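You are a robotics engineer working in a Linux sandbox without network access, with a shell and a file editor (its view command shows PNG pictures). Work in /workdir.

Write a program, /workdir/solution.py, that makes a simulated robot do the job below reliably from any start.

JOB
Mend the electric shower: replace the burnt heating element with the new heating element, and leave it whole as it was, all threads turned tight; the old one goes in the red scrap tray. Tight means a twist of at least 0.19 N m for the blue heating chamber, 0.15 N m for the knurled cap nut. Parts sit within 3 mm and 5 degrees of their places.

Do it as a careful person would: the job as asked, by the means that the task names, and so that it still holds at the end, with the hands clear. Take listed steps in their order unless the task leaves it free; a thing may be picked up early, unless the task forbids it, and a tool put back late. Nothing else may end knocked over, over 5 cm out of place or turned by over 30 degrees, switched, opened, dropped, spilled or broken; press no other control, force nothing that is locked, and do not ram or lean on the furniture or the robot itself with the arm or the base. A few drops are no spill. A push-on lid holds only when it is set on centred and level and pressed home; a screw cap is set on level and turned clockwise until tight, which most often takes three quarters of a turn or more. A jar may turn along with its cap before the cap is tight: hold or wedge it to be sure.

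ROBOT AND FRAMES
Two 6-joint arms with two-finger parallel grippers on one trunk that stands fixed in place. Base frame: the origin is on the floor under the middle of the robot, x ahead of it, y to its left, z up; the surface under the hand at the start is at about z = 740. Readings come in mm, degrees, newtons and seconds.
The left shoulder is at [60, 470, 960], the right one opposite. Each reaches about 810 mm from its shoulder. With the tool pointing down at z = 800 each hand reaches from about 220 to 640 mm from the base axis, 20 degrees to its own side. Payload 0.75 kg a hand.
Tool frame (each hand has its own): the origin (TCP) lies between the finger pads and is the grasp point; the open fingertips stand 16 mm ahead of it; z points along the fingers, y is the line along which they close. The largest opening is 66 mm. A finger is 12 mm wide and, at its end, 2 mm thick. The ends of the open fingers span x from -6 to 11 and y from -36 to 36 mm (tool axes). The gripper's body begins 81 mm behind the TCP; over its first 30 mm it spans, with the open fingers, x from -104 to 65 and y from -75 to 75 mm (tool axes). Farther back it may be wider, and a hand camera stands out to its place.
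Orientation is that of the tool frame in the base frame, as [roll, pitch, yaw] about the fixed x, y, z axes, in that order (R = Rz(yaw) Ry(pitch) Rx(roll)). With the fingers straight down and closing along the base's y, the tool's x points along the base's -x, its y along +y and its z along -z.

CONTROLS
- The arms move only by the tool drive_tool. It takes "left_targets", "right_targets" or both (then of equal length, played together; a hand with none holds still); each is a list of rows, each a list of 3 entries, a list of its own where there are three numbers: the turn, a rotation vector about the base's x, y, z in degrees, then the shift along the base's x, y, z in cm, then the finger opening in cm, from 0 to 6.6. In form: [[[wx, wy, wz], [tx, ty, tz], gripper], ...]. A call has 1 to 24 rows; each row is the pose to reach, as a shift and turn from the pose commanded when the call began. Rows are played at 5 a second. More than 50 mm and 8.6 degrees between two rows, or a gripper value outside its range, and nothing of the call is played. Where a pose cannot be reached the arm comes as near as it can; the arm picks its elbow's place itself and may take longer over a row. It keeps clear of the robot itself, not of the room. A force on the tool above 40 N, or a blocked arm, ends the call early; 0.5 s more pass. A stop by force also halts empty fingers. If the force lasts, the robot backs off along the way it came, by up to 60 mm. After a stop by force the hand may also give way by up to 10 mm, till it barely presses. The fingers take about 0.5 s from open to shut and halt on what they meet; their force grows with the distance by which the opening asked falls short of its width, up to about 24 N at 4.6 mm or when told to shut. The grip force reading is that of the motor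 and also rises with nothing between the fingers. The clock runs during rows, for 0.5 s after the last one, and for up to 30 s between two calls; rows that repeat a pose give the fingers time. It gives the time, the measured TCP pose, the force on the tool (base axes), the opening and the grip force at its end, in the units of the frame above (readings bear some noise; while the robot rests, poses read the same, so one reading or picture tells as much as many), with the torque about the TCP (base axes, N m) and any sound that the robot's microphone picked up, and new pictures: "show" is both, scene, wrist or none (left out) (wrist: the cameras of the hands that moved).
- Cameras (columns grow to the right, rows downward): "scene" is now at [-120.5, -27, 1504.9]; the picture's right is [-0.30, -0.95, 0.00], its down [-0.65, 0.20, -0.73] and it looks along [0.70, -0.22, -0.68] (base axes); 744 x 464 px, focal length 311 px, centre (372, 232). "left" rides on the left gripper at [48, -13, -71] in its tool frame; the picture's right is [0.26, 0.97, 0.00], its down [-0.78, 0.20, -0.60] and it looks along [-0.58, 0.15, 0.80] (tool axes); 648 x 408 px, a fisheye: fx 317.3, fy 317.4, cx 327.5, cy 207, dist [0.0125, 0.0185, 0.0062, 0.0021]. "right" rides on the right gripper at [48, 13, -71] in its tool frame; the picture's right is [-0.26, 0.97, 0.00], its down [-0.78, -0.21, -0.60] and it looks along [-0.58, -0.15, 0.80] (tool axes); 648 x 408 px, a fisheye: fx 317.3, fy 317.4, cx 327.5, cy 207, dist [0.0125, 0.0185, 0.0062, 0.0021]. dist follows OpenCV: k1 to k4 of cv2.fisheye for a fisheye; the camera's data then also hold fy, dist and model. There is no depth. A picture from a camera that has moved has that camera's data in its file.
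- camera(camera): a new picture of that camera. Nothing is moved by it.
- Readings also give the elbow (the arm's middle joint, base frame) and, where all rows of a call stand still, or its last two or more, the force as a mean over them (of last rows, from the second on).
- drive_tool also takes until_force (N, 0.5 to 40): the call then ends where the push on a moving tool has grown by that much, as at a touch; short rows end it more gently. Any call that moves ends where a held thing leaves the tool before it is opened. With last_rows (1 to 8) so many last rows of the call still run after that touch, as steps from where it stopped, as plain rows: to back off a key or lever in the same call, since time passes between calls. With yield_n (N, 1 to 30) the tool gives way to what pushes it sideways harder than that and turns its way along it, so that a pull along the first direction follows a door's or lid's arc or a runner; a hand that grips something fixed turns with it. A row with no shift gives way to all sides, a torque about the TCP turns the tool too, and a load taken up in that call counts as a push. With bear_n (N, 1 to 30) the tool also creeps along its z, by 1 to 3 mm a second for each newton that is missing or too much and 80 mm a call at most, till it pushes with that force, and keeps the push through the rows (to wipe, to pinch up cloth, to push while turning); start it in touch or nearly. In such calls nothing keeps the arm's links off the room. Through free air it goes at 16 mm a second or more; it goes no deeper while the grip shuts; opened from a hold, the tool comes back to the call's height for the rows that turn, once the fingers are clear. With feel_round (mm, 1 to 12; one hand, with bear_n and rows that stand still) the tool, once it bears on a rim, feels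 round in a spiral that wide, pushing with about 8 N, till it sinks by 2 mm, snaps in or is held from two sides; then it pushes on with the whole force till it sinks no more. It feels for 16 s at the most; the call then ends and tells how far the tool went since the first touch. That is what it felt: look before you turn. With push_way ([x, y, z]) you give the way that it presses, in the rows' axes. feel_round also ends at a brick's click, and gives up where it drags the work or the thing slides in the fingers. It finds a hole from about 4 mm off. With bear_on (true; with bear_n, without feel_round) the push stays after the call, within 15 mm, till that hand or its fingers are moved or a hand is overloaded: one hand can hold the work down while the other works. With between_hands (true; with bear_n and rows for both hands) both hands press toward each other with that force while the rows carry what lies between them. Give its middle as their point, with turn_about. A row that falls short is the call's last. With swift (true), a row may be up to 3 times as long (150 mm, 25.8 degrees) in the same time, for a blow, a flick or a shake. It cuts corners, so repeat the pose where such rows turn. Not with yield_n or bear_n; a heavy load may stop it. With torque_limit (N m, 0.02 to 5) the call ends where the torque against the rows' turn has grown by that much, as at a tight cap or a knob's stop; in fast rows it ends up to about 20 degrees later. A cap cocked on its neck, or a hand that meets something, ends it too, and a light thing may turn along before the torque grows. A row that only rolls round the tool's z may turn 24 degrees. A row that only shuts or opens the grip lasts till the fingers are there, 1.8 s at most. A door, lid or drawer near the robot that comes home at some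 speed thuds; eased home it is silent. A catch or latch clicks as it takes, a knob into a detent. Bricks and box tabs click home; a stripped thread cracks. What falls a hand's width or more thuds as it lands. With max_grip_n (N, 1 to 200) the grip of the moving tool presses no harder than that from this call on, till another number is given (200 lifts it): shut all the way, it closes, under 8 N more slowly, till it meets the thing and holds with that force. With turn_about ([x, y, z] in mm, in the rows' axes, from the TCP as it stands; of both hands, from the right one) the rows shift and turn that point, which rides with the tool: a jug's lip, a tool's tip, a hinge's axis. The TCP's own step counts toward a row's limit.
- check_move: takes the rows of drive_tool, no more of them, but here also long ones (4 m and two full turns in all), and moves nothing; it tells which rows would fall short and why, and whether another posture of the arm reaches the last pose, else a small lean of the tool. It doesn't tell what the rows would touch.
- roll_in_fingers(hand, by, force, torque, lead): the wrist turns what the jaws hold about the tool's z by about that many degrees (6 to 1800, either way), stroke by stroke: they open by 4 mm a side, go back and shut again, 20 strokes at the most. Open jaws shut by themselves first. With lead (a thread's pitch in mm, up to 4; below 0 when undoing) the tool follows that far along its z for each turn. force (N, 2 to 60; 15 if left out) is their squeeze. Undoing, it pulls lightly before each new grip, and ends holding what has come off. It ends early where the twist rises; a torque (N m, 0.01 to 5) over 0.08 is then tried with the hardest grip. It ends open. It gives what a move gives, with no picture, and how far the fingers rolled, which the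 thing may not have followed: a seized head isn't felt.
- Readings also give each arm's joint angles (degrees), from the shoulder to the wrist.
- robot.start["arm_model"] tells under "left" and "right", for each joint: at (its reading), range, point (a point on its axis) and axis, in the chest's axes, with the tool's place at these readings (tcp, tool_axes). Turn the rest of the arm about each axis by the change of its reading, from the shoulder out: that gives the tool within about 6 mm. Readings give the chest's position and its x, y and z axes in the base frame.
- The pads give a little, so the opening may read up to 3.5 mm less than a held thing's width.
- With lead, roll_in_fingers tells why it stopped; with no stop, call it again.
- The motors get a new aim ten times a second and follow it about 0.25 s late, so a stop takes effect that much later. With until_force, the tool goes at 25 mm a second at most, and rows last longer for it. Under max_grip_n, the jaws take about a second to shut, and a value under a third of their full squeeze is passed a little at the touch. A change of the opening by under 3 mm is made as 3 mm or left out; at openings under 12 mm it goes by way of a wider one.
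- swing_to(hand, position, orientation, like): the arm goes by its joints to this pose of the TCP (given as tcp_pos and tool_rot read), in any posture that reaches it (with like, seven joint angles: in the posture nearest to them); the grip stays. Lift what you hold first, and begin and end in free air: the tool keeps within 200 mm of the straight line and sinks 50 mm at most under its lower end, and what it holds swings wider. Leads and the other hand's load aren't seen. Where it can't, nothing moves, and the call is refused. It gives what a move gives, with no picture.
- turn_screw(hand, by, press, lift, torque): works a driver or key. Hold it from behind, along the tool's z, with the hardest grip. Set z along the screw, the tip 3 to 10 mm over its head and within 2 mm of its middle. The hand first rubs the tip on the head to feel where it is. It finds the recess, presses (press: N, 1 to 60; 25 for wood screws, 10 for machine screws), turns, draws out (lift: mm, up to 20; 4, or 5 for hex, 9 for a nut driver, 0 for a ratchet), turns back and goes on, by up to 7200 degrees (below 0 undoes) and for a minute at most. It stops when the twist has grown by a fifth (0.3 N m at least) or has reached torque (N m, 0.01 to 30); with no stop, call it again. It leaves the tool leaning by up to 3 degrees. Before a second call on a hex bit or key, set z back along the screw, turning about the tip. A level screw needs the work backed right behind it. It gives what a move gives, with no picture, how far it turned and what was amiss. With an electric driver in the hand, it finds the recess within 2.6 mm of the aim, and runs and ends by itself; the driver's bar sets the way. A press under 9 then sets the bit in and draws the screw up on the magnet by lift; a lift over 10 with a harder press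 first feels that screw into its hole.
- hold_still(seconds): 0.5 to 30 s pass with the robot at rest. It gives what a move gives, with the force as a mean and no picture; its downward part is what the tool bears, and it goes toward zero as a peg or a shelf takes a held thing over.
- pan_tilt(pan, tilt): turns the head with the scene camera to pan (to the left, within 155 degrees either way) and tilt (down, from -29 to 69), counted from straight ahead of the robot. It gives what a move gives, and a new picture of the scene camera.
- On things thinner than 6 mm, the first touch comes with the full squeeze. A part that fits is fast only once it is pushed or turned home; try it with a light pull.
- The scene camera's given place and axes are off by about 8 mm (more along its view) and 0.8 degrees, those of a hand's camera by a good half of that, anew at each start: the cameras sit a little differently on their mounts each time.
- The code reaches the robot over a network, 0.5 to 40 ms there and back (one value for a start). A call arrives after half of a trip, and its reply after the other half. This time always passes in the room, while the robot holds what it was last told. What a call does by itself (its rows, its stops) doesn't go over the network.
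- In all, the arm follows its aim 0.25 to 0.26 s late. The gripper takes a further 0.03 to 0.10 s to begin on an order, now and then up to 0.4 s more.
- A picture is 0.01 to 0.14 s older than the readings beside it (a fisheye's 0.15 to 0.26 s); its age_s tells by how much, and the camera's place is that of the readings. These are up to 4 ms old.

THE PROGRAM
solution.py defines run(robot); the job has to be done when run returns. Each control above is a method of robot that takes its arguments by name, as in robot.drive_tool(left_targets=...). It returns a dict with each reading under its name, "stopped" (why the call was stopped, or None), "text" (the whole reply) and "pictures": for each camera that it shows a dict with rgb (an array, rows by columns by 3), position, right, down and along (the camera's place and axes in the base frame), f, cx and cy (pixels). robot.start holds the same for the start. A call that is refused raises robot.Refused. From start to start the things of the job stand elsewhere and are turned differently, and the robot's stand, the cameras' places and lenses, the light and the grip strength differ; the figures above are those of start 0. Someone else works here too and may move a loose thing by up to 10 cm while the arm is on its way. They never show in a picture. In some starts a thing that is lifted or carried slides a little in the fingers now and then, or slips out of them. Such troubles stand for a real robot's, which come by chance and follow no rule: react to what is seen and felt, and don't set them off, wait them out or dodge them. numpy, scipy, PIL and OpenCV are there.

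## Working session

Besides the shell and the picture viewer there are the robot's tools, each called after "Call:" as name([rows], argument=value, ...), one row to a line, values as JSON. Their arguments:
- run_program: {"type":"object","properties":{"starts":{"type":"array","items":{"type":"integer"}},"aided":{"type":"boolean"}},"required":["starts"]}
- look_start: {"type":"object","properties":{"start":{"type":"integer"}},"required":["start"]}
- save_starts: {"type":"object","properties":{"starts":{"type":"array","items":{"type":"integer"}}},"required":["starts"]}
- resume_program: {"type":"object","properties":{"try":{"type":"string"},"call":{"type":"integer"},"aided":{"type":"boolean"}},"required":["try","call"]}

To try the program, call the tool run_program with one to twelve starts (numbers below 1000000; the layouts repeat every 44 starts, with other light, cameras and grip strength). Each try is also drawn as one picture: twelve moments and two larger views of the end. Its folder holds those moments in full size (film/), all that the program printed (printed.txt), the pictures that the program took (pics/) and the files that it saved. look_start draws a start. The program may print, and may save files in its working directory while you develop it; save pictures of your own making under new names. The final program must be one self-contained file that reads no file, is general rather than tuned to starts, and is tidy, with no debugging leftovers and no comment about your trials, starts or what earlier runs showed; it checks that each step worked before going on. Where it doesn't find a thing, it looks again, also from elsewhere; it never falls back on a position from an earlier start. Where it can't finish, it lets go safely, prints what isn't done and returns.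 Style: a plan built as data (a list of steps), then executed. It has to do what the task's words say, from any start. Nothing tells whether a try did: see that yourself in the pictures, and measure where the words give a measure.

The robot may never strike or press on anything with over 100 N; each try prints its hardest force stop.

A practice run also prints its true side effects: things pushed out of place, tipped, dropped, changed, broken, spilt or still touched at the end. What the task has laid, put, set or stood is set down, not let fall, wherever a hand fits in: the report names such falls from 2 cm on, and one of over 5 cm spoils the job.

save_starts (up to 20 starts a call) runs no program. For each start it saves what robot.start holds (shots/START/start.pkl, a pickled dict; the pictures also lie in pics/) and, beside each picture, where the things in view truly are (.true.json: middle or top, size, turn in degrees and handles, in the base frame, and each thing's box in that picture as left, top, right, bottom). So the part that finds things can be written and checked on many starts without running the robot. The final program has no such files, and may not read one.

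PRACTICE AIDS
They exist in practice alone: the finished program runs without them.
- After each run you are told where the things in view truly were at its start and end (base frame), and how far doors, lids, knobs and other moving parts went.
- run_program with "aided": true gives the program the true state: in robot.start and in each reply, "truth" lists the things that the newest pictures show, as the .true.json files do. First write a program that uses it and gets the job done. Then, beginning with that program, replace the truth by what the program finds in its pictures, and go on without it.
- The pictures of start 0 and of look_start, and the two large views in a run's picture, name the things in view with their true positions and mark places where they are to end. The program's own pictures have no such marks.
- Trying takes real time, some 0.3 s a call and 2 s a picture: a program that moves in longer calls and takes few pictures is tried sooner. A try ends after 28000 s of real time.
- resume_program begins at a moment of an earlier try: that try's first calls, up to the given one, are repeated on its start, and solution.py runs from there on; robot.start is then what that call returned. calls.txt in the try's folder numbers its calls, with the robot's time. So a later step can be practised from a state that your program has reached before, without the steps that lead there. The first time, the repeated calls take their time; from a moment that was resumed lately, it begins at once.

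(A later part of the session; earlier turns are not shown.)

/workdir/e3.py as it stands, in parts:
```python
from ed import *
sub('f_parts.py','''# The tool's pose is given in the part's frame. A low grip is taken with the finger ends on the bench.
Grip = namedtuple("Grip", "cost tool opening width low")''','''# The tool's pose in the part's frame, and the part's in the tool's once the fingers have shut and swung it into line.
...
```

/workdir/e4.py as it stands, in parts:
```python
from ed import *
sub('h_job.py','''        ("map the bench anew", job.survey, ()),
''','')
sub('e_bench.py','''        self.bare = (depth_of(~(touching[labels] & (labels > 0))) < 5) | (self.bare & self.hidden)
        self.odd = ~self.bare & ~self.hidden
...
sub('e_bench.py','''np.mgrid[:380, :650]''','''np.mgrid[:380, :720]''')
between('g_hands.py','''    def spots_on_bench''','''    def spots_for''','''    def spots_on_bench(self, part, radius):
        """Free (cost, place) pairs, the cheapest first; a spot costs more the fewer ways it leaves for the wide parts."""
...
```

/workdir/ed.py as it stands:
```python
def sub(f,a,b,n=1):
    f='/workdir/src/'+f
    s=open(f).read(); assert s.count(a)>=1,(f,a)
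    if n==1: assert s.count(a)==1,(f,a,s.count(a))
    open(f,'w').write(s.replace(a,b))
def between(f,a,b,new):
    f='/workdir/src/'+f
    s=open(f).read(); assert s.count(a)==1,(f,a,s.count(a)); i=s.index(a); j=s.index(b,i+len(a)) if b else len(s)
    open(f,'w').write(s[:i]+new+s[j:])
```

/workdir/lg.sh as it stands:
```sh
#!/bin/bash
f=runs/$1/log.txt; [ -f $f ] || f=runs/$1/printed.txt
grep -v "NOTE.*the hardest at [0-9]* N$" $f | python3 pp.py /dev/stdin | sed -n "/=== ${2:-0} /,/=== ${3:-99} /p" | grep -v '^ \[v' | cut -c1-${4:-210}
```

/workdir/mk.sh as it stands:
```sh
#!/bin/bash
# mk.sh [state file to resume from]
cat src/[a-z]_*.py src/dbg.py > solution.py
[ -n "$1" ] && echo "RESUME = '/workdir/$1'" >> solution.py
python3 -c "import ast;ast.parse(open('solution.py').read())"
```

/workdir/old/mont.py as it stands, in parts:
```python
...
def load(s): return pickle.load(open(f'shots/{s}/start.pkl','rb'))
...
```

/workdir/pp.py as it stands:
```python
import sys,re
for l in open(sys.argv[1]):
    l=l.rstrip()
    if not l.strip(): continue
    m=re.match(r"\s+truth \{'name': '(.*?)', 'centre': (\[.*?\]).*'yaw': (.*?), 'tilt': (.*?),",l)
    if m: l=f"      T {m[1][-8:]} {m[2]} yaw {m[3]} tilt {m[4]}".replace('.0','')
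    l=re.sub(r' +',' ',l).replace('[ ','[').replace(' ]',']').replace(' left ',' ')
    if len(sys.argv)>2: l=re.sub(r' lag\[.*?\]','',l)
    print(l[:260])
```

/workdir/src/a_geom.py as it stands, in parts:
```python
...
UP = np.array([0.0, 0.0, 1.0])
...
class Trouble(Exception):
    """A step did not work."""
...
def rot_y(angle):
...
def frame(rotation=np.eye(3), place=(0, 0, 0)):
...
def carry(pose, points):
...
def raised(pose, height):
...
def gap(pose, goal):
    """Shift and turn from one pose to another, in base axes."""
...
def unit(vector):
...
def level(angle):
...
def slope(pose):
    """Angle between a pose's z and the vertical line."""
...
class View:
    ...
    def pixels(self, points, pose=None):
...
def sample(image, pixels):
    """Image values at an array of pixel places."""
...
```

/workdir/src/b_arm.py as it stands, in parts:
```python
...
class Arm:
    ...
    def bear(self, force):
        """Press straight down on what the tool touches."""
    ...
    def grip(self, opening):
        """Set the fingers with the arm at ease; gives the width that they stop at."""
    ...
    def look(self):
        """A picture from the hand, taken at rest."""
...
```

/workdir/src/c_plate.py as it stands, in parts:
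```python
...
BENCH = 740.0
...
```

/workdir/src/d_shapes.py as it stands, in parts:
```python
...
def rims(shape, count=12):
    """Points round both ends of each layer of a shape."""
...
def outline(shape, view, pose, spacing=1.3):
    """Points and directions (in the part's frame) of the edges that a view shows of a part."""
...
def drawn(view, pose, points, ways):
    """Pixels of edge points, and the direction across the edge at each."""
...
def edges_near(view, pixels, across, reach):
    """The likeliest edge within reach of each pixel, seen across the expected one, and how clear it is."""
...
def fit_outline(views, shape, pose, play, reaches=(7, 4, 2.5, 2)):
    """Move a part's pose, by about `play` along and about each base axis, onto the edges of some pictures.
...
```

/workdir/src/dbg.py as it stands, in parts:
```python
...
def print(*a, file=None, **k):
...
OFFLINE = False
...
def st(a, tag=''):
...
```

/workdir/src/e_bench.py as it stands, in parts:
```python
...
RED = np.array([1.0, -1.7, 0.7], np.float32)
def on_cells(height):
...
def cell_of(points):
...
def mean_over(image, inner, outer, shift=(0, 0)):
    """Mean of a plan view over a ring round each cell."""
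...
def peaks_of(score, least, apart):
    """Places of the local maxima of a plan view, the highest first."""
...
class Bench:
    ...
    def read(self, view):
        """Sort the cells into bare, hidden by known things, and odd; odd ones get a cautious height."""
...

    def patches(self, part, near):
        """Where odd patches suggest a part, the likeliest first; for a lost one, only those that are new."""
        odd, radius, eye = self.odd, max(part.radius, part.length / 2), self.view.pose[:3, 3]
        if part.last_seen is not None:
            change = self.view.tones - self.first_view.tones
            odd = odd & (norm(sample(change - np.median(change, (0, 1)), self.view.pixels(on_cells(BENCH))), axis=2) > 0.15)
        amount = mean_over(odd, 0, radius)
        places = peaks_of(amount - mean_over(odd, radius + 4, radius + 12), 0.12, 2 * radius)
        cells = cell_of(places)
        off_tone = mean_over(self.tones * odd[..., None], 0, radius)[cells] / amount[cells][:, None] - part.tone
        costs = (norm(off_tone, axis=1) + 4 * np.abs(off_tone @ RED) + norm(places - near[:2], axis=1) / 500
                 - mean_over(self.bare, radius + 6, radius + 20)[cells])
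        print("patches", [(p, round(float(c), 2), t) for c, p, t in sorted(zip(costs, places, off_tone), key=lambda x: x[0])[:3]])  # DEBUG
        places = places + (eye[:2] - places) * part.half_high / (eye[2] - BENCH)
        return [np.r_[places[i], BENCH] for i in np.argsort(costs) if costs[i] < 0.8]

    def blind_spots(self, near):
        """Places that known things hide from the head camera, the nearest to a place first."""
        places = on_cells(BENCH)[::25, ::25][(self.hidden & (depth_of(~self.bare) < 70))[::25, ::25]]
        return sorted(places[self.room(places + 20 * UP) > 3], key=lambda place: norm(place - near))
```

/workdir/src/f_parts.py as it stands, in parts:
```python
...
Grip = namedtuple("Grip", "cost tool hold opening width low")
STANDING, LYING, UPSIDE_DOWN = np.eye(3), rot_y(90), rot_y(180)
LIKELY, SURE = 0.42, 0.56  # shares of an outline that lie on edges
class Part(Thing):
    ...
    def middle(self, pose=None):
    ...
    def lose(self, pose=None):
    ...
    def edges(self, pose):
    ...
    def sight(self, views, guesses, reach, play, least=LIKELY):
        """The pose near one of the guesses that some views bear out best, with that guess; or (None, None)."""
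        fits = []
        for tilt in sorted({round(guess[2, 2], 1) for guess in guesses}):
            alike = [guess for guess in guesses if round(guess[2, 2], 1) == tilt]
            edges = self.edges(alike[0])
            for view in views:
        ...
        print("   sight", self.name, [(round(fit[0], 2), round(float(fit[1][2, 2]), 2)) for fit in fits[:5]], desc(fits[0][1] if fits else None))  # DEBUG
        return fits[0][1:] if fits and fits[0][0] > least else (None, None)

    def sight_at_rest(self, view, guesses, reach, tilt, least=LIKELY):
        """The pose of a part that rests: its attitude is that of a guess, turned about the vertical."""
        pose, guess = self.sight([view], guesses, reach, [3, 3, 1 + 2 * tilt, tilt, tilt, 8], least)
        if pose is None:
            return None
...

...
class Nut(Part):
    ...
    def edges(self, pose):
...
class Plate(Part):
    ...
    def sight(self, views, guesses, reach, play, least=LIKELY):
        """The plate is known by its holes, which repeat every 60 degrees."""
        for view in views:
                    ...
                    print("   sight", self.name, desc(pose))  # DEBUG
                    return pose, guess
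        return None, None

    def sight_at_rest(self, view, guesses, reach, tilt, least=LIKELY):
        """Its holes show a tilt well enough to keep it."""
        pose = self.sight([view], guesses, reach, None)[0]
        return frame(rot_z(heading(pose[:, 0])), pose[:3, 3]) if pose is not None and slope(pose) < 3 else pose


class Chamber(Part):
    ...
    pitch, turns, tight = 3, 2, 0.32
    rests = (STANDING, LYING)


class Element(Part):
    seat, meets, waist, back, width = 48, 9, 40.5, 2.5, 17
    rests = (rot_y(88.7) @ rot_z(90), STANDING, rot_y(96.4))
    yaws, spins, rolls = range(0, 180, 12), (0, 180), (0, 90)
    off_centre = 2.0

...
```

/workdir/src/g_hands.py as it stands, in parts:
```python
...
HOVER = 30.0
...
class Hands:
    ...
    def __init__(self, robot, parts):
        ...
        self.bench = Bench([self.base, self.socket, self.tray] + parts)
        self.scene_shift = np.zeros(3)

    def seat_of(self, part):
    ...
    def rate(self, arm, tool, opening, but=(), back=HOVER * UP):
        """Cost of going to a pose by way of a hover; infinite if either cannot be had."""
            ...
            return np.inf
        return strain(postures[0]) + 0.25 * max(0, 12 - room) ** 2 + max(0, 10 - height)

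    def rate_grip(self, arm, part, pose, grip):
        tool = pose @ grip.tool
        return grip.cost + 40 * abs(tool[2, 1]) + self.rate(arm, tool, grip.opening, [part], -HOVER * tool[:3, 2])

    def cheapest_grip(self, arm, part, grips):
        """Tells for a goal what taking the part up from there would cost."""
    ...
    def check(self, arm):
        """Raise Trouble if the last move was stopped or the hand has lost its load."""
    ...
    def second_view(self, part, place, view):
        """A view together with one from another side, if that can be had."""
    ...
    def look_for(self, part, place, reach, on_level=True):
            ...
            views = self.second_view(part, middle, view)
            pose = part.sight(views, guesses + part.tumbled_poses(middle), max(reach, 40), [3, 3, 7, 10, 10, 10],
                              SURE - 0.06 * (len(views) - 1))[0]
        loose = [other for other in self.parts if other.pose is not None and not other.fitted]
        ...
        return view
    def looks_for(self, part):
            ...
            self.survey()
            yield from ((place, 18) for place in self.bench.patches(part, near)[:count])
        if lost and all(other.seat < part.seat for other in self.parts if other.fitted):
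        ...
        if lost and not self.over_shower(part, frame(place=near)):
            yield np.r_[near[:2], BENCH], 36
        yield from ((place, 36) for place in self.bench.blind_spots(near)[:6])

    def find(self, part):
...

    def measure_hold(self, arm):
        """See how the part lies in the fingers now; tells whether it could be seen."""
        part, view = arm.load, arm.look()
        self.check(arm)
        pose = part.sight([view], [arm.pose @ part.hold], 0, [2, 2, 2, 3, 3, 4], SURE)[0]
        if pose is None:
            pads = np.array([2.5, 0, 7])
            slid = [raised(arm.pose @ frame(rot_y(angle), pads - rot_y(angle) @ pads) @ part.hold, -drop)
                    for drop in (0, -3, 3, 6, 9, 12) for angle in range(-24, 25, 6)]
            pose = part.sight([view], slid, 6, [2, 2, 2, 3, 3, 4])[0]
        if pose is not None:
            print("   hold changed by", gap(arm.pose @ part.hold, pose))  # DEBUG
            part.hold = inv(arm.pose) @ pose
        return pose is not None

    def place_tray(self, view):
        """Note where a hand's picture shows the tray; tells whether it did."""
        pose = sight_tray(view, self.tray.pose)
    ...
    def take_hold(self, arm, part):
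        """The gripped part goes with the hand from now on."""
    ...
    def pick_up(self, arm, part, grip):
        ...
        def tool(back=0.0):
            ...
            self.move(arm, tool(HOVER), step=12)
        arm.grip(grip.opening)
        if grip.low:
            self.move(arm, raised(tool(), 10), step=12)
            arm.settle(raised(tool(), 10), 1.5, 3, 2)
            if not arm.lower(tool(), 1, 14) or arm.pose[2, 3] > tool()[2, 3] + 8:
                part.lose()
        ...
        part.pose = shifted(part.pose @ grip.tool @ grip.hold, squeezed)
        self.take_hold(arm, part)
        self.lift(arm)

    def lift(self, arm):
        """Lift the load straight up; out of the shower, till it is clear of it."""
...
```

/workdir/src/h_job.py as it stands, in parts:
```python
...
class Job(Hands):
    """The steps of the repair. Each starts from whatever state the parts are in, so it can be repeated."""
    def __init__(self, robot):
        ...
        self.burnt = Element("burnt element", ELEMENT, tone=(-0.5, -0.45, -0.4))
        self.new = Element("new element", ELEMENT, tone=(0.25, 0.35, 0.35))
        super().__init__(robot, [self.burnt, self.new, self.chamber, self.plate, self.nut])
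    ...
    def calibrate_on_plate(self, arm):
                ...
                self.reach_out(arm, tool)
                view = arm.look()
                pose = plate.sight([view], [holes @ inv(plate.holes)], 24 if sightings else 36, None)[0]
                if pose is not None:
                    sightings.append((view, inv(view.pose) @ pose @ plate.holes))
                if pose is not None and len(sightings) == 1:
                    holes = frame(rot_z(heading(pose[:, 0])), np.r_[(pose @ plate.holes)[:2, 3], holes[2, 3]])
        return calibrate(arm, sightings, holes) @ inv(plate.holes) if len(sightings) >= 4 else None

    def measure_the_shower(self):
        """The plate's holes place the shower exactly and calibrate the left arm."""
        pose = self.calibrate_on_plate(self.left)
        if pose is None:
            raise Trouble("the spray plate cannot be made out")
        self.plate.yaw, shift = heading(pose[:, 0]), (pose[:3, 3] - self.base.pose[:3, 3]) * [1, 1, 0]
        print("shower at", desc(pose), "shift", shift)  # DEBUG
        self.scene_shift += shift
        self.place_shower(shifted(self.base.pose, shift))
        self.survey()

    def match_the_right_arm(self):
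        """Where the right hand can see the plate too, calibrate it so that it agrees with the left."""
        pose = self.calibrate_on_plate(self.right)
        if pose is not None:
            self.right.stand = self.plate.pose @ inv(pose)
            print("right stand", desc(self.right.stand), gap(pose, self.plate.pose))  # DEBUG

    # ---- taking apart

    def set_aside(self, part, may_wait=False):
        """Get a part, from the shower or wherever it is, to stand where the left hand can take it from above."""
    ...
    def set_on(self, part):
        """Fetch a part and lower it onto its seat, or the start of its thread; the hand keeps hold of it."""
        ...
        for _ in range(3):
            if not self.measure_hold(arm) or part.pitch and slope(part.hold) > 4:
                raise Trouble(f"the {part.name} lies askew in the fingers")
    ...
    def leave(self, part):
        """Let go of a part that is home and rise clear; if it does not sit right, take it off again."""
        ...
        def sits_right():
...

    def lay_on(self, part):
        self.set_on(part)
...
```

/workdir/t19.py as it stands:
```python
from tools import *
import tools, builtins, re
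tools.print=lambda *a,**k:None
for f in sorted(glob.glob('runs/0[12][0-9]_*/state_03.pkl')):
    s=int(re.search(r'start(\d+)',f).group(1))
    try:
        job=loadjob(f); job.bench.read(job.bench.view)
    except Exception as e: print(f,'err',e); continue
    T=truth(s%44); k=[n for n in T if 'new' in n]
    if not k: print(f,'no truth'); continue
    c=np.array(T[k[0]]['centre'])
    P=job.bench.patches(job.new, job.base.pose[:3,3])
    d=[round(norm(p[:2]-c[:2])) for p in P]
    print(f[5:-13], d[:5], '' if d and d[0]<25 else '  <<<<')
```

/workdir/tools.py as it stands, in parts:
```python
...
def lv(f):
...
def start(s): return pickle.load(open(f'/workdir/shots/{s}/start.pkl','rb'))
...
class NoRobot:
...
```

```bash
cd /workdir && cp -r src old/src_027 && cat > e5.py <<'E'
from ed import *
# patches
between('e_bench.py','    def patches(self','    def blind_spots','''    def patches(self, part, near, only_new):
        """Where odd patches that stand alone suggest a part, the likeliest first; on request only new ones."""
        odd, radius, eye = self.odd, max(part.radius, part.length / 2), self.view.pose[:3, 3]
        if only_new:
            change = self.view.tones - self.first_view.tones
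            odd = odd & (norm(sample(change - np.median(change, (0, 1)), self.view.pixels(on_cells(BENCH))), axis=2) > 0.15)
        amount = mean_over(odd, 0, radius)
        places = peaks_of(amount - mean_over(odd, radius + 4, radius + 12), 0.12, 2 * radius)
        cells = cell_of(places)
        off_tone = mean_over(self.tones * odd[..., None], 0, radius)[cells] / amount[cells][:, None] - part.tone
        costs = (norm(off_tone, axis=1) + 4 * np.abs(off_tone @ RED) + norm(places - near[:2], axis=1) / 500
                 + 3 * mean_over(self.odd, radius + 6, radius + 20)[cells] + 1 - amount[cells])
        print("patches", [(p, round(float(c), 2), t) for c, p, t in sorted(zip(costs, places, off_tone), key=lambda x: x[0])[:3]])  # DEBUG
        places = places + (eye[:2] - places) * part.half_high / (eye[2] - BENCH)
        return [np.r_[places[i], BENCH] for i in np.argsort(costs) if costs[i] < 2.6]

''')
sub('h_job.py','tone=(0.25, 0.35, 0.35)','tone=(0.12, 0.2, 0.23)')
sub('g_hands.py','''self.bench.patches(part, near)[:count])''','''self.bench.patches(part, near, lost)[:count])''')
sub('g_hands.py','''            yield np.r_[near[:2], BENCH], 36
''','''            yield np.r_[near[:2], BENCH], 36
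        yield from ((place, 18) for place in self.bench.patches(part, seat[:3, 3], False)[:2 * lost])
''')
sub('g_hands.py','''max(reach, 40), [3, 3, 7, 10, 10, 10],
                              SURE - 0.06 * (len(views) - 1))[0]''','''max(reach, 40), [3, 3, 7, 10, 10, 10], SURE).pose''')
# sightings
sub('f_parts.py','''STANDING, LYING, UPSIDE''','''Sighting = namedtuple("Sighting", "quality pose guess", defaults=(0.0, None, None))
STANDING, LYING, UPSIDE''')
sub('f_parts.py','''"""The pose near one of the guesses that some views bear out best, with that guess; or (None, None)."""''','''"""The sighting near one of the guesses that some views bear out best; it has no pose if none will do."""''')
sub('f_parts.py','''        return fits[0][1:] if fits and fits[0][0] > least else (None, None)''','''        return Sighting(*fits[0]) if fits and fits[0][0] > least else Sighting()''')
sub('f_parts.py','''        pose, guess = self.sight([view], guesses, reach, [3,''','''        _, pose, guess = self.sight([view], guesses, reach, [3,''')
sub('f_parts.py','''                    return pose, guess
        return None, None''','''                    return Sighting(1.0, pose, guess)
        return Sighting()''')
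sub('f_parts.py','''self.sight([view], guesses, reach, None)[0]''','''self.sight([view], guesses, reach, None).pose''')
sub('h_job.py','''24 if sightings else 36, None)[0]''','''24 if sightings else 36, None).pose''')
between('g_hands.py','    def measure_hold','    def place_tray','''    def measure_hold(self, arm):
        """See how the part lies in the fingers now; tells whether it could be seen. A slide has to show clearly."""
        part, view, play = arm.load, arm.look(), [2, 2, 2, 3, 3, 4]
        self.check(arm)
        seen = part.sight([view], [arm.pose @ part.hold], 0, play)
        if seen.quality < SURE:
            pads = np.array([2.5, 0, 7])
            guesses = [raised(arm.pose @ frame(rot_y(angle), pads - rot_y(angle) @ pads) @ part.hold, -drop)
                       for drop in (0, -3, 3, 6, 9, 12) for angle in range(-24, 25, 6)]
            slid = part.sight([view], guesses, 6, play, max(SURE, seen.quality + 0.2))
            seen = slid if slid.quality else seen
        if seen.quality:
            print("   hold changed by", gap(arm.pose @ part.hold, seen.pose))  # DEBUG
            part.hold = inv(arm.pose) @ seen.pose
        return seen.quality > 0

''')
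sub('h_job.py','''or part.pitch and slope(part.hold) > 4:''','''or slope(part.hold) > (4 if part.pitch else 12):''')
between('h_job.py','        view = arm.look()\n        pose = part.sight([view], [seat], 0','    def lay_on','''        view = arm.look()
        pose = part.sight([view], [seat], 0, [2, 2, 3, 2, 2, 4]).pose
        print("   seated?", None if pose is None else gap(seat, pose))  # DEBUG
        if not sits_right():
            views = self.second_view(part, part.middle(), view)
            pose = part.sight(views, [seat, raised(seat, 5)], 6, [2, 2, 3, 4, 4, 4]).pose
            print("   seated??", None if pose is None else gap(seat, pose))  # DEBUG
        if pose is None:
            part.lose()
            raise Trouble(f"the {part.name} is not to be seen in its place")
        if not sits_right():
            part.pose = pose
            self.set_aside(part)
            raise Trouble(f"the {part.name} did not sit right")

    def plug_in(self, part):
        arm = self.left
        arm.snapped = False
        self.set_on(part)
        arm.bear(24)
        if not arm.snapped:
            arm.bear(32)
        st(arm, f"   pressed {arm.snapped}")  # DEBUG
        if not arm.snapped:
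            raise Trouble(f"the {part.name} does not snap in")
        self.leave(part)

''')
# grips
sub('g_hands.py','0.25 * max(0, 12 - room) ** 2 + max','0.25 * max(0, 12 - room) ** 2 + 12 * max(0, 4 - room) + max')
sub('g_hands.py','''        tool = pose @ grip.tool
        return grip.cost + 40 * abs(tool[2, 1]) + self.rate(arm, tool, grip.opening, [part], -HOVER * tool[:3, 2])''','''        tool = pose @ grip.tool
        failures = sum((np.abs(tool - failed) < [0.15, 0.15, 0.15, 12]).all() for failed in self.failed_grips)
        return (grip.cost + 40 * abs(tool[2, 1]) + 40 * failures
                + self.rate(arm, tool, grip.opening, [part], -HOVER * tool[:3, 2]))''')
sub('g_hands.py','''        self.scene_shift = np.zeros(3)
''','''        self.scene_shift, self.failed_grips = np.zeros(3), []
''')
sub('g_hands.py','''        arm.grip(grip.opening)
        if grip.low:''','''        arm.grip(grip.opening)
        self.failed_grips.append(tool())  # until it has worked
        if grip.low:''')
sub('g_hands.py','''tool()[2, 3] + 8:''','''tool()[2, 3] + 4.5:''')
sub('g_hands.py','''        self.take_hold(arm, part)
        self.lift(arm)
''','''        self.take_hold(arm, part)
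        self.lift(arm)
        self.failed_grips.pop()
''')
sub('f_parts.py','''    rests = (STANDING, LYING)
''','''    rests = (STANDING, LYING)

    def plausible(self, view, pose):
        """It is blue."""
        inside = view.pixels(carry(pose, rims([(10, 0, 15, 40)])))
        print("   blue", np.median(sample(view.tones, inside) @ [-1, 0, 1])) if OFFLINE else 0  # DEBUG
        return np.median(sample(view.tones, inside) @ [-1, 0, 1]) > 0.15
''')
E
python3 e5.py && grep -n ')\[0\]' src/[fgh]_*.py | grep sight; cat > t25.py <<'E'
from tools import *
out=[]
for f in sorted(glob.glob('runs/02[57]_*/v*_s06.pkl')+glob.glob('runs/02[57]_*/v*_s10.pkl')):
    if '101' in f: continue
    v=lv(f)
    if getattr(v,'hold',None) is None: continue
    inside = v.pixels(carry(v.tool@v.hold, rims([(10, 0, 15, 40)])))
    out.append(round(float(np.median(sample(v.tones, inside) @ [-1, 0, 1])),2))
print(sorted(out))
E
python3 t25.py
```

```text
[0.34, 0.34, 0.35, 0.37, 0.37, 0.37, 0.38, 0.38, 0.41, 0.42, 0.42, 0.42, 0.43, 0.44, 0.47, 0.48, 0.49, 0.51, 0.52, 0.52, 0.53, 0.54, 0.54, 0.54, 0.54, 0.55, 0.57, 0.59, 0.6, 0.6, 0.6, 0.61, 0.62, 0.63, 0.63, 0.63, 0.64, 0.64, 0.65Traceback (most recent call last):
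  File "/workdir/e5.py", line 29, in <module>
    sub('f_parts.py','''STANDING, LYING, UPSIDE''','''Sighting = namedtuple("Sighting", "quality pose guess", defaults=(0.0, None, None))
    ~~~^^^^^^^^^^^^^^^^^^^^^^^^^^^^^^^^^^^^^^^^^^^^^^^^^^^^^^^^^^^^^^^^^^^^^^^^^^^^^^^^^^^^^^^^^^^^^^^^^^^^^^^^^^^^^^^^^^^^^^^^^^^^^^^^^^
    STANDING, LYING, UPSIDE''')
    ^^^^^^^^^^^^^^^^^^^^^^^^^^^
  File "/workdir/ed.py", line 4, in sub
    if n==1: assert s.count(a)==1,(f,a,s.count(a))
                    ^^^^^^^^^^^^^
AssertionError: ('/workdir/src/f_parts.py', 'STANDING, LYING, UPSIDE', 2)
```

```bash
cd /workdir && cp old/src_027/*.py src/ && python3 - <<'E'
s=open('e5.py').read()
s=s.replace("""sub('f_parts.py','''STANDING, LYING, UPSIDE''','''Sighting = namedtuple("Sighting", "quality pose guess", defaults=(0.0, None, None))
STANDING, LYING, UPSIDE''')""","""sub('f_parts.py','''STANDING, LYING, UPSIDE_DOWN =''','''Sighting = namedtuple("Sighting", "quality pose guess", defaults=(0.0, None, None))
STANDING, LYING, UPSIDE_DOWN =''')""")
s=s.replace("""        print("   blue", np.median(sample(view.tones, inside) @ [-1, 0, 1])) if OFFLINE else 0  # DEBUG\n""","")
open('e5.py','w').write(s)
E
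python3 e5.py && grep -n ')\[0\]' src/[fgh]_*.py | grep sight; ./mk.sh; sed -i 's/job.base.pose\[:3,3\])$/job.base.pose[:3,3], False)/; s/0\[12\]\[0-9\]_/02[1-9]_/' t19.py; python3 t19.py 2>&1 | grep '<<<'; cat t15.py; cat inj.py
```

```text
022_start3 [34, 250, 219, 169, 444]   <<<<
024_start28 [25, 245, 412, 512, 279]   <<<<
027_start54 [32, 296, 413, 331, 487]   <<<<
from tools import *
import time
def routes_for(job,part):
    left,right=job.arms
    from_above = job.cheapest_grip(left, part, part.grips()[::2])
    raising, flat = part.raising_grips(), part.flat_grips()
    to_raise, to_shift = (job.cheapest_grip(left, part, grips) for grips in (raising, sorted(flat, key=lambda grip: grip.cost)[:2]))
    return [Route(0, left, raising, True, later=from_above), Route(25, left, flat, False, later=to_raise),
            Route(30, right, [] if part.lying else raising, True, later=from_above),
            Route(45, right, flat, False, later=lambda pose: min(to_raise(pose), 25 + to_shift(pose)))]
if __name__=='__main__':
  for f in ('runs/025_start13/state_04.pkl','runs/025_start13/state_09.pkl','runs/021_start13/state_04.pkl','runs/021_start13/state_09.pkl'):
    job=loadjob(f); job.bench.read(job.bench.view); part=job.new; t=time.time()
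    route,grip=job.choose(part,routes_for(job,part)); print(f,time.time()-t)
    if route: print('    room',job.room(route.arm,route.arm.solve(part.pose@grip.tool),grip.opening,[part]), desc(job.best_goal(route,part,grip.hold,grip.opening)[1]))

# injected slips (practice only)
_follow = Arm.follow
INJ = dict(left=2, rng=None)
def follow(self, path, free=True, **options):
    if INJ['rng'] is None: INJ['rng'] = np.random.default_rng(int(abs(sum(self.robot.start['left_tcp_pos'])) * 10))
    rng = INJ['rng']
    if self.load and INJ['left'] and self.width > 6 and len(path) >= 3 and self.load.name in NAMES and rng.random() < CHANCE:
        INJ['left'] -= 1
        k = rng.integers(1, len(path) + 1)
        _follow(self, path[:k], free, **options)
        print('trouble INJECT', self.load.name, ((self.pose @ self.load.hold)[:3, 3] - JOB[0].base.pose[:3, 3]).round())
        self.play([self.command] * 4, min(self.width + 7, OPEN)); self.play([self.command] * 4); self.play([self.command] * 3, 0)
        return
    _follow(self, path, free, **options)
Arm.follow = follow
JOB = []
_init = Job.__init__
def init(self, robot): _init(self, robot); JOB.append(self)
Job.__init__ = init
NAMES = ('cap nut', 'spray plate', 'heating chamber', 'burnt element', 'new element'); CHANCE = 0.09
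```

```bash
cd /workdir && ./mk.sh && echo "STOP=4" >> solution.py
```

```text
(no output)
```

Call:
run_program(starts=[57,101,145,189,233,277])

```text
start 57: the program ran to its end; ended at 157 s after 100 calls; force stops 0; side effects: none; picture: runs/028_start57/film.png
truly, at the start (base frame, mm): grey spray plate middle [375.0, -5.0, 840.0], turned -90.0 degrees; new heating element middle [262.0, 45.0, 749.0], turned -21.0 degrees; knurled cap nut middle [375.0, -5.0, 868.0], turned -90.0 degrees; scrap top [316.0, -173.0, 744.0], turned -156.0 degrees; red scrap tray middle [316.0, -173.0, 752.0], turned -156.0 degrees; leaflet middle [604.0, -2.0, 873.0], turned -82.0 degrees; red grommet middle [430.0, -410.0, 749.0], turned -90.0 degrees; notched timber block middle [260.0, -450.0, 765.0], turned -86.0 degrees
truly, at the end (base frame, mm): grey spray plate middle [375.0, -5.0, 840.0], turned -90.0 degrees; new heating element middle [389.0, 150.0, 763.0], turned 102.0 degrees; knurled cap nut middle [375.0, -5.0, 868.0], turned -90.0 degrees; scrap top [316.0, -173.0, 744.0], turned -156.0 degrees; leaflet middle [604.0, -2.0, 873.0], turned -82.0 degrees; notched timber block middle [260.0, -450.0, 765.0], turned -86.0 degrees; punched steel stud middle [415.0, -490.0, 757.0], turned -3.0 degrees; red scrap tray middle [316.0, -173.0, 752.0], turned -156.0 degrees; red grommet middle [430.0, -410.0, 749.0], turned -90.0 degrees; yellow conduit middle [344.0, -685.0, 762.0], turned -90.0 degrees; head track middle [260.0, -710.0, 755.0], turned -92.0 degrees

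start 101: the program ran to its end; ended at 285 s after 164 calls; force stops 0; side effects: none; picture: runs/028_start101/film.png
truly, at the start (base frame, mm): grey spray plate middle [375.0, -5.0, 840.0], turned -90.0 degrees; new heating element middle [262.0, 45.0, 749.0], turned -21.0 degrees; knurled cap nut middle [375.0, -5.0, 868.0], turned -90.0 degrees; scrap top [316.0, -173.0, 744.0], turned -156.0 degrees; red scrap tray middle [316.0, -173.0, 752.0], turned -156.0 degrees; leaflet middle [604.0, -2.0, 873.0], turned -82.0 degrees; red grommet middle [430.0, -410.0, 749.0], turned -90.0 degrees; notched timber block middle [260.0, -450.0, 765.0], turned -86.0 degrees; punched steel stud middle [415.0, -490.0, 757.0], turned -3.0 degrees
truly, at the end (base frame, mm): grey spray plate middle [375.0, -5.0, 840.0], turned -90.0 degrees; new heating element middle [328.0, 124.0, 763.0], turned 140.0 degrees; knurled cap nut middle [375.0, -5.0, 868.0], turned -90.0 degrees; scrap top [316.0, -173.0, 744.0], turned -156.0 degrees; leaflet middle [604.0, -2.0, 873.0], turned -82.0 degrees; red scrap tray middle [316.0, -173.0, 752.0], turned -156.0 degrees; notched timber block middle [260.0, -450.0, 765.0], turned -86.0 degrees; punched steel stud middle [415.0, -490.0, 757.0], turned -3.0 degrees; red grommet middle [430.0, -410.0, 749.0], turned -90.0 degrees; yellow conduit middle [344.0, -685.0, 762.0], turned -90.0 degrees; head track middle [260.0, -710.0, 755.0], turned -92.0 degrees
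trouble (stand the new element ready): the new element slipped from the fingers
trouble (stand the new element ready): the new element is not where it was
trouble (stand the new element ready): the new element slipped from the fingers

start 145: the program ran to its end; ended at 152 s after 102 calls; force stops 0; side effects: none; picture: runs/028_start145/film.png
truly, at the start (base frame, mm): grey spray plate middle [375.0, -5.0, 840.0], turned -90.0 degrees; new heating element middle [262.0, 45.0, 749.0], turned -21.0 degrees; knurled cap nut middle [375.0, -5.0, 868.0], turned -90.0 degrees; scrap top [316.0, -173.0, 744.0], turned -156.0 degrees; red scrap tray middle [316.0, -173.0, 752.0], turned -156.0 degrees; leaflet middle [604.0, -2.0, 873.0], turned -82.0 degrees; red grommet middle [430.0, -410.0, 749.0], turned -90.0 degrees; notched timber block middle [260.0, -450.0, 765.0], turned -86.0 degrees
truly, at the end (base frame, mm): grey spray plate middle [375.0, -5.0, 840.0], turned -90.0 degrees; new heating element middle [330.0, 124.0, 763.0], turned -42.0 degrees; knurled cap nut middle [375.0, -5.0, 868.0], turned -90.0 degrees; scrap top [316.0, -173.0, 744.0], turned -156.0 degrees; leaflet middle [604.0, -2.0, 873.0], turned -82.0 degrees; red scrap tray middle [316.0, -173.0, 752.0], turned -156.0 degrees; notched timber block middle [260.0, -450.0, 765.0], turned -86.0 degrees; punched steel stud middle [415.0, -490.0, 757.0], turned -3.0 degrees; red grommet middle [430.0, -410.0, 749.0], turned -90.0 degrees; yellow conduit middle [344.0, -685.0, 762.0], turned -90.0 degrees; head track middle [260.0, -710.0, 755.0], turned -92.0 degrees

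start 189: the program ran to its end; ended at 163 s after 98 calls; force stops 0; side effects: none; picture: runs/028_start189/film.png
truly, at the start (base frame, mm): grey spray plate middle [375.0, -5.0, 840.0], turned -90.0 degrees; new heating element middle [262.0, 45.0, 749.0], turned -21.0 degrees; knurled cap nut middle [375.0, -5.0, 868.0], turned -90.0 degrees; scrap top [316.0, -173.0, 744.0], turned -156.0 degrees; red scrap tray middle [316.0, -173.0, 752.0], turned -156.0 degrees; leaflet middle [604.0, -2.0, 873.0], turned -82.0 degrees; red grommet middle [430.0, -410.0, 749.0], turned -90.0 degrees; notched timber block middle [260.0, -450.0, 765.0], turned -86.0 degrees; punched steel stud middle [415.0, -490.0, 757.0], turned -3.0 degrees
truly, at the end (base frame, mm): grey spray plate middle [375.0, -5.0, 840.0], turned -90.0 degrees; new heating element middle [330.0, 126.0, 763.0], turned -39.0 degrees; knurled cap nut middle [375.0, -5.0, 868.0], turned -90.0 degrees; scrap top [316.0, -173.0, 744.0], turned -156.0 degrees; leaflet middle [604.0, -2.0, 873.0], turned -82.0 degrees; red scrap tray middle [316.0, -173.0, 752.0], turned -156.0 degrees; notched timber block middle [260.0, -450.0, 765.0], turned -86.0 degrees; punched steel stud middle [415.0, -490.0, 757.0], turned -3.0 degrees; red grommet middle [430.0, -410.0, 749.0], turned -90.0 degrees; yellow conduit middle [344.0, -685.0, 762.0], turned -90.0 degrees; head track middle [260.0, -710.0, 755.0], turned -92.0 degrees

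start 233: the program ran to its end; ended at 259 s after 132 calls; force stops 0; side effects: none; picture: runs/028_start233/film.png
truly, at the start (base frame, mm): grey spray plate middle [375.0, -5.0, 840.0], turned -90.0 degrees; new heating element middle [262.0, 45.0, 749.0], turned -21.0 degrees; knurled cap nut middle [375.0, -5.0, 868.0], turned -90.0 degrees; scrap top [316.0, -173.0, 744.0], turned -156.0 degrees; red scrap tray middle [316.0, -173.0, 752.0], turned -156.0 degrees; red grommet middle [430.0, -410.0, 749.0], turned -90.0 degrees; leaflet middle [604.0, -2.0, 873.0], turned -82.0 degrees; notched timber block middle [260.0, -450.0, 765.0], turned -86.0 degrees; punched steel stud middle [415.0, -490.0, 757.0], turned -3.0 degrees
truly, at the end (base frame, mm): grey spray plate middle [375.0, -5.0, 840.0], turned -90.0 degrees; new heating element middle [332.0, 122.0, 763.0], turned -45.0 degrees; knurled cap nut middle [375.0, -5.0, 868.0], turned -90.0 degrees; scrap top [316.0, -173.0, 744.0], turned -156.0 degrees; leaflet middle [604.0, -2.0, 873.0], turned -82.0 degrees; red scrap tray middle [316.0, -173.0, 752.0], turned -156.0 degrees; notched timber block middle [260.0, -450.0, 765.0], turned -86.0 degrees; punched steel stud middle [415.0, -490.0, 757.0], turned -3.0 degrees; red grommet middle [430.0, -410.0, 749.0], turned -90.0 degrees; yellow conduit middle [344.0, -685.0, 762.0], turned -90.0 degrees; head track middle [260.0, -710.0, 755.0], turned -92.0 degrees
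trouble (stand the new element ready): the new element is not where it was

start 277: the program ran to its end; ended at 159 s after 98 calls; force stops 0; side effects: none; picture: runs/028_start277/film.png
truly, at the start (base frame, mm): grey spray plate middle [375.0, -5.0, 840.0], turned -90.0 degrees; new heating element middle [262.0, 45.0, 749.0], turned -21.0 degrees; knurled cap nut middle [375.0, -5.0, 868.0], turned -90.0 degrees; scrap top [316.0, -173.0, 744.0], turned -156.0 degrees; red scrap tray middle [316.0, -173.0, 752.0], turned -156.0 degrees; leaflet middle [604.0, -2.0, 873.0], turned -82.0 degrees; red grommet middle [430.0, -410.0, 749.0], turned -90.0 degrees; notched timber block middle [260.0, -450.0, 765.0], turned -86.0 degrees
truly, at the end (base frame, mm): grey spray plate middle [375.0, -5.0, 840.0], turned -90.0 degrees; new heating element middle [331.0, 125.0, 763.0], turned -38.0 degrees; knurled cap nut middle [375.0, -5.0, 868.0], turned -90.0 degrees; scrap top [316.0, -173.0, 744.0], turned -156.0 degrees; leaflet middle [604.0, -2.0, 873.0], turned -82.0 degrees; red scrap tray middle [316.0, -173.0, 752.0], turned -156.0 degrees; notched timber block middle [260.0, -450.0, 765.0], turned -86.0 degrees; punched steel stud middle [415.0, -490.0, 757.0], turned -3.0 degrees; red grommet middle [430.0, -410.0, 749.0], turned -90.0 degrees; yellow conduit middle [344.0, -685.0, 762.0], turned -90.0 degrees; head track middle [260.0, -710.0, 755.0], turned -92.0 degrees
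```

```bash
cd /workdir && ./lg.sh 028_start101 3 4 170 | grep -v '^tray\|^patches'; ./lg.sh 028_start233 3 4 170 | grep -v '^tray'
```

```text
=== 3 stand the new element ready: call 49 t=None cpu=4
 sight new element [(0.71, 0.03), (0.65, 0.02), (0.55, -0.11), (0.54, -0.11), (0.51, -0.11)] p[261.13 62.84 750.59] z[-0.37 -0.93 0.03] yaw-21.9
 choose new element 138.1 ('left', 25, 'p[250.07 39.02 763.79] z[-0.16 -0.51 -0.85] yaw46.3', 32.0)
 sight new element [(0.76, 0.02), (0.76, 0.02), (0.7, 0.02)] p[262.79 63.41 749.14] z[-0.36 -0.93 0.02] yaw-21.4
 gripped [0.85 -1.98 1.69] t=104.8 p[252.77 37.53 764.15] tilt[-8.44 -29.25] F[-0.7 0.8 0.6] T[0.03 -0.01 -0.01] w16.4
 NOTE 109.3 stopped in row 5 (left hand): the held thing the tool; the commanded pose is now the measured one
trouble (stand the new element ready): the new element slipped from the fingers
 sight new element [(0.67, -0.11), (0.66, 0.02), (0.65, -0.11), (0.48, 0.02), (0.44, -0.11)] p[229.35 54.72 754.86] z[-0.33 0.94 -0.11] yaw-70.4
 choose new element 84.4 ('left', 25, 'p[223.99 83.93 762.35] z[-0.38 -0.14 -0.91] yaw-70.5', 36.0)
 sight new element [(0.41, -0.11), (0.35, -0.12), (0.34, -0.11)] p[231.46 54.79 754.96] z[-0.37 0.92 -0.11] yaw-68.6
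trouble (stand the new element ready): the new element is not where it was
 sight new element [(0.72, 0.02), (0.62, -0.12), (0.62, -0.12), (0.53, -0.11), (0.51, 0.02)] p[227.85 54.76 748.9] z[-0.32 0.95 0.02] yaw-161.5
 choose new element 80.9 ('left', 25, 'p[224.41 84.71 763.54] z[-0.39 -0.13 -0.91] yaw-71.5', 36.0)
 sight new element [(0.64, 0.01), (0.58, 0.02), (0.4, 0.02)] p[228.49 54.51 749.44] z[-0.32 0.95 0.01] yaw-161.3
 gripped [0.22 -0.02 1.69] t=188.9 p[225.19 84.44 764.71] tilt[-22.18 -7.46] F[1.1 -0.9 -0.1] T[0.05 0.03 -0.04] w15.8
 NOTE 192.3 stopped in row 4 (left hand): the held thing the tool; the commanded pose is now the measured one
trouble (stand the new element ready): the new element slipped from the fingers
 sight new element [(0.7, 0.02), (0.62, 0.02), (0.44, -0.11), (0.37, 1.0), (0.32, 0.02)] p[218.76 57.5 749.43] z[0.09 -1. 0.02] yaw5.0
 choose new element 176.4 ('left', 25, 'p[220.56 34.57 758.75] z[-0.26 -0.02 -0.97] yaw5.0', 66.0)
 sight new element [(0.66, 0.03), (0.65, 0.02), (0.61, 0.02)] p[218.43 56.99 749.2] z[0.1 -0.99 0.03] yaw5.9
 gripped [-0.7 0.02 1.24] t=234.8 p[219.89 34.12 759.63] tilt[-15.36 -1.49] F[0. -1.8 -0.6] T[0.05 0.02 0.] w45.4
 sight new element [(0.67, 0.02)] p[305.96 238.97 780.41] z[-0.18 -0.98 0.02] yaw-10.5
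 hold changed by [1.2 -0.28 0.87 -0.21 -0.96 -0.86]
 set down [298.42 216.31 757.9] True t=244.5 p[298.28 216.69 758.95] tilt[-16.29 2.8] F[-3. 3.9 15.9] T[0.2 0.07 0.02] w45.4
 choose new element 15.5 ('left', 0, 'p[296.06 194.8 756.97] z[0.12 0.7 -0.71] yaw-100.0', 38.0)
 sight new element [(0.71, 0.03), (0.52, 0.02), (0.51, 0.01)] p[302.5 238.79 748.61] z[-0.16 -0.99 0.03] yaw-9.3
 gripped [-0.38 -0.96 2.4] t=270.3 p[294.86 193.52 760.45] tilt[6.64 39.67] F[1.1 -1.1 1.] T[0.1 0.01 0.05] w16.6
 sight new element [(0.78, 1.0)] p[323.48 118.45 771.9] z[-0.01 0. 1.] yaw-40.1
 hold changed by [0.25 -0.31 0.55 0.27 -0.38 0.]
 set down [330.61 128.36 785.53] True t=281.8 p[329.24 127.75 786.34] tilt[-25.92 -31.13] F[-4.2 7.2 12.9] T[0.07 0.09 -0.03] w16.6
done: stand the new element ready
=== 4 take off the cap nut: call 164 t=284.9 cpu=34
=== 3 stand the new element ready: call 50 t=None cpu=4
patches [(array([260., 46.]), 0.69, array([0.04, 0.04, 0.05])), (array([498., 170.]), 2.13, array([0.06, 0.09, 0.1])), (array([608., -600.]), 2.14, array([0.1 , 0.12, 0.1
 sight new element [(0.69, 0.02), (0.69, 0.02), (0.67, 0.02), (0.63, -0.11), (0.54, 0.02)] p[261.79 63.12 748.99] z[-0.35 -0.94 0.02] yaw-20.6
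 choose new element 138.5 ('left', 25, 'p[252.29 39.76 761.66] z[-0.25 -0.62 -0.75] yaw44.5', 32.0)
 sight new element [(0.13, 0.02), (0.11, 0.02), (0.08, 0.02)] p[243.2 63.51 749.58] z[-0.5 -0.87 0.02] yaw-29.7
trouble (stand the new element ready): the new element is not where it was
patches [(array([792., -330.]), 4.15, array([-0.22, -0.26, -0.31])), (array([670., 748.]), 5.46, array([-0.35, -0.31, -0.29])), (array([744., 778.]), 6.12, array([-0.7 , 
patches [(array([794., -328.]), 4.27, array([-0.23, -0.28, -0.32])), (array([670., 748.]), 5.46, array([-0.35, -0.32, -0.29])), (array([748., 782.]), 6.2, array([-0.76, -
 sight new element [(0.39, 0.02), (0.38, -0.11), (0.36, -0.11), (0.35, -0.11), (0.35, 0.02)] p[208.86 25.81 749.46] z[0.76 0.65 0.02] yaw130.6
 sight new element [(0.43, 0.9), (0.42, 1.0), (0.41, 1.0), (0.41, 1.0), (0.4, 0.9)] p[209.03 22.47 731.19] z[0.29 0.31 0.9] yaw130.8
patches [(array([496., 168.]), 2.09, array([0.04, 0.08, 0.08])), (array([608., -600.]), 2.15, array([0.1 , 0.12, 0.14])), (array([254., -426.]), 2.32, array([-0.01, -0.15
 sight new element [(0.47, 1.0), (0.45, 0.02), (0.45, -0.11), (0.44, -0.11), (0.4, 1.0)] p[480.43 168.26 740.07] z[0. 0. 1.] yaw71.5
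 sight new element [(0.55, 0.42), (0.54, -0.23), (0.54, 0.73), (0.54, 0.03), (0.51, 0.92)] p[487.36 147.04 741.85] z[-0.2 0.88 0.42] yaw70.3
 sight new element [(0.54, -0.11), (0.39, -0.11), (0.36, -0.11), (0.29, 0.02), (0.29, 0.03)] p[605.25 -567.19 754.43] z[0.16 -0.98 -0.11] yaw99.2
 sight new element [(0.46, 0.53), (0.44, 0.86), (0.41, 0.48), (0.41, 0.56), (0.39, 0.5)] p[565.49 -620.79 749.81] z[0.82 -0.23 0.53] yaw-16.4
 sight new element [(0.77, 0.02), (0.76, 0.02), (0.46, -0.11), (0.42, -0.11), (0.41, 0.02)] p[217.84 33.22 748.82] z[-0.77 -0.64 0.02] yaw-50.2
 choose new element 192.3 ('left', 25, 'p[199.74 9.41 764.01] z[-0.4 0.25 -0.88] yaw31.0', 32.0)
 sight new element [(0.63, 0.02), (0.63, 0.02), (0.6, 0.02)] p[218.26 32.61 749.31] z[-0.78 -0.63 0.02] yaw-50.9
 gripped [1.44 0.84 4.12] t=208.7 p[201.28 9.88 768.1] tilt[-22.68 14.33] F[-1.6 2.6 0.2] T[-0.05 -0.01 0.02] w15.4
 sight new element [(0.43, 0.02)] p[303.83 237.98 780.01] z[-0.15 -0.99 0.02] yaw-8.7
 sight new element [(0.62, 0.02), (0.57, 0.04), (0.54, 0.01), (0.53, -0.06), (0.5, 0.18)] p[304.75 241.05 781.09] z[-0.13 -0.99 0.02] yaw-7.5
 hold changed by [-1.57 -0.46 0.08 0.14 1.68 1.32]
 set down [307.8 212.32 766.82] True t=220.5 p[307.68 211.82 766.95] tilt[-23.43 -10.61] F[-3.9 2.6 8.] T[0.2 0.19 -0.03] w15.3
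 choose new element 11.8 ('left', 0, 'p[296.08 193.92 756.97] z[0.12 0.7 -0.71] yaw-100.0', 38.0)
 sight new element [(0.67, 0.02), (0.59, 0.02), (0.58, 0.01)] p[304.7 239.92 748.78] z[-0.13 -0.99 0.02] yaw-7.7
 gripped [-0.52 1.4 3.75] t=244.6 p[298.2 196.81 761.89] tilt[5.02 40.51] F[-0.1 2.5 0.7] T[-0.06 0.01 -0.07] w16.5
 sight new element [(0.62, 1.0)] p[323.86 123.3 766.9] z[0.01 -0.02 1.] yaw-39.6
 hold changed by [-0.55 0.07 -0.23 0.19 0.97 0.41]
 set down [331.36 128.9 784.19] True t=256.0 p[332.1 126.11 785.39] tilt[-25.11 -30.02] F[-1.8 4.1 6.9] T[0.09 0.3 -0.14] w16.4
done: stand the new element ready
=== 4 take off the cap nut: call 132 t=259.1 cpu=60
```

```bash
cd /workdir && cat > t26.py <<'E'
# collect (views, pose, label) for the element from logs: re-fit at the logged best pose
from tools import *
import re
num=lambda s:np.array([float(a) for a in re.findall(r'-?\d+\.?\d*(?:e[-+]\d+)?',s)])
def pose_from(l):
    p=num(re.search(r" p\[(.*?)\]",l).group(1)); z=unit(num(re.search(r" z\[(.*?)\]",l).group(1))); yaw=float(l.split('yaw')[-1])
    h=level(yaw); n=np.cross(h,UP); x=np.cross(n,z)
    if norm(x)<0.2: return None
    x=unit(x); x*=np.sign(x@h) or 1
    return frame(np.c_[x,np.cross(z,x),z],p)
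data=[]
for f in sorted(glob.glob('runs/02[5-8]_*/log.txt')):
    run=os.path.dirname(f); L=open(f).read().split('\n'); vs=[]; step=0
    for i,l in enumerate(L):
        if l.startswith('==='): step=int(l.split()[1])
        m=re.match(r'\s+\[v(\d+)\]',l)
        if m: vs.append(m.group(1))
        if 'sight' in l and '[(' in l and ' p[' in l:
            name=l.split('sight ')[1].split(' [')[0]; q=float(re.search(r'\[\((\d\.\d+)',l).group(1))
            P=pose_from(l)
            if P is not None and q>0.42: data.append((run,step,vs[-1],name,q,P))
pickle.dump(data,open('sights.pkl','wb')); print(len(data))
E
python3 t26.py; cat > t27.py <<'E'
from tools import *
import builtins
data=pickle.load(open('sights.pkl','rb')); job=Job(NoRobot(start(0))); parts={p.name:p for p in job.parts}
def measures(v,shape,pose):
    pts,ways=outline(shape,v,pose); px,ac=drawn(v,pose,pts,ways); al=ac[:,::-1]*[1,-1]
    def hit(px):
        found,w=edges_near(v,px,ac,2); A=(np.abs(((found-px)*ac).sum(1))<1)&(w>0.3)
        cr=norm(sample(v.tones,found+0.6*ac)-sample(v.tones,found-0.6*ac),axis=-1); ru=norm(sample(v.tones,found+0.6*al)-sample(v.tones,found-0.6*al),axis=-1)
        return A,cr,ru
    A,cr,ru=hit(px); ch=np.mean([hit(px+d*ac)[0].mean() for d in (-6,-4,4,6)])
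    return A.mean(),(A&(ru<0.5*cr)).mean(),(A&(ru<0.3*cr)).mean(),(A.mean()-ch)/(1-ch),len(pts)
out=[]
for run,step,n,name,q,P in data:
    v=lv(glob.glob(f'{run}/v{n}_*.pkl')[0]); part=parts[name]; sh=part.edges(P)
    q2,P2=fit_outline([v],sh,P,[1,1,1,1,1,2],(2.5,2))
    if q2<0.4: continue
    out.append((run,step,n,name,q,v.hold is not None,P2,*measures(v,sh,P2)))
pickle.dump(out,open('meas.pkl','wb'))
E
time python3 t27.py
```

```text
516
real	0m12.969s
user	0m12.803s
sys	0m0.232s
```

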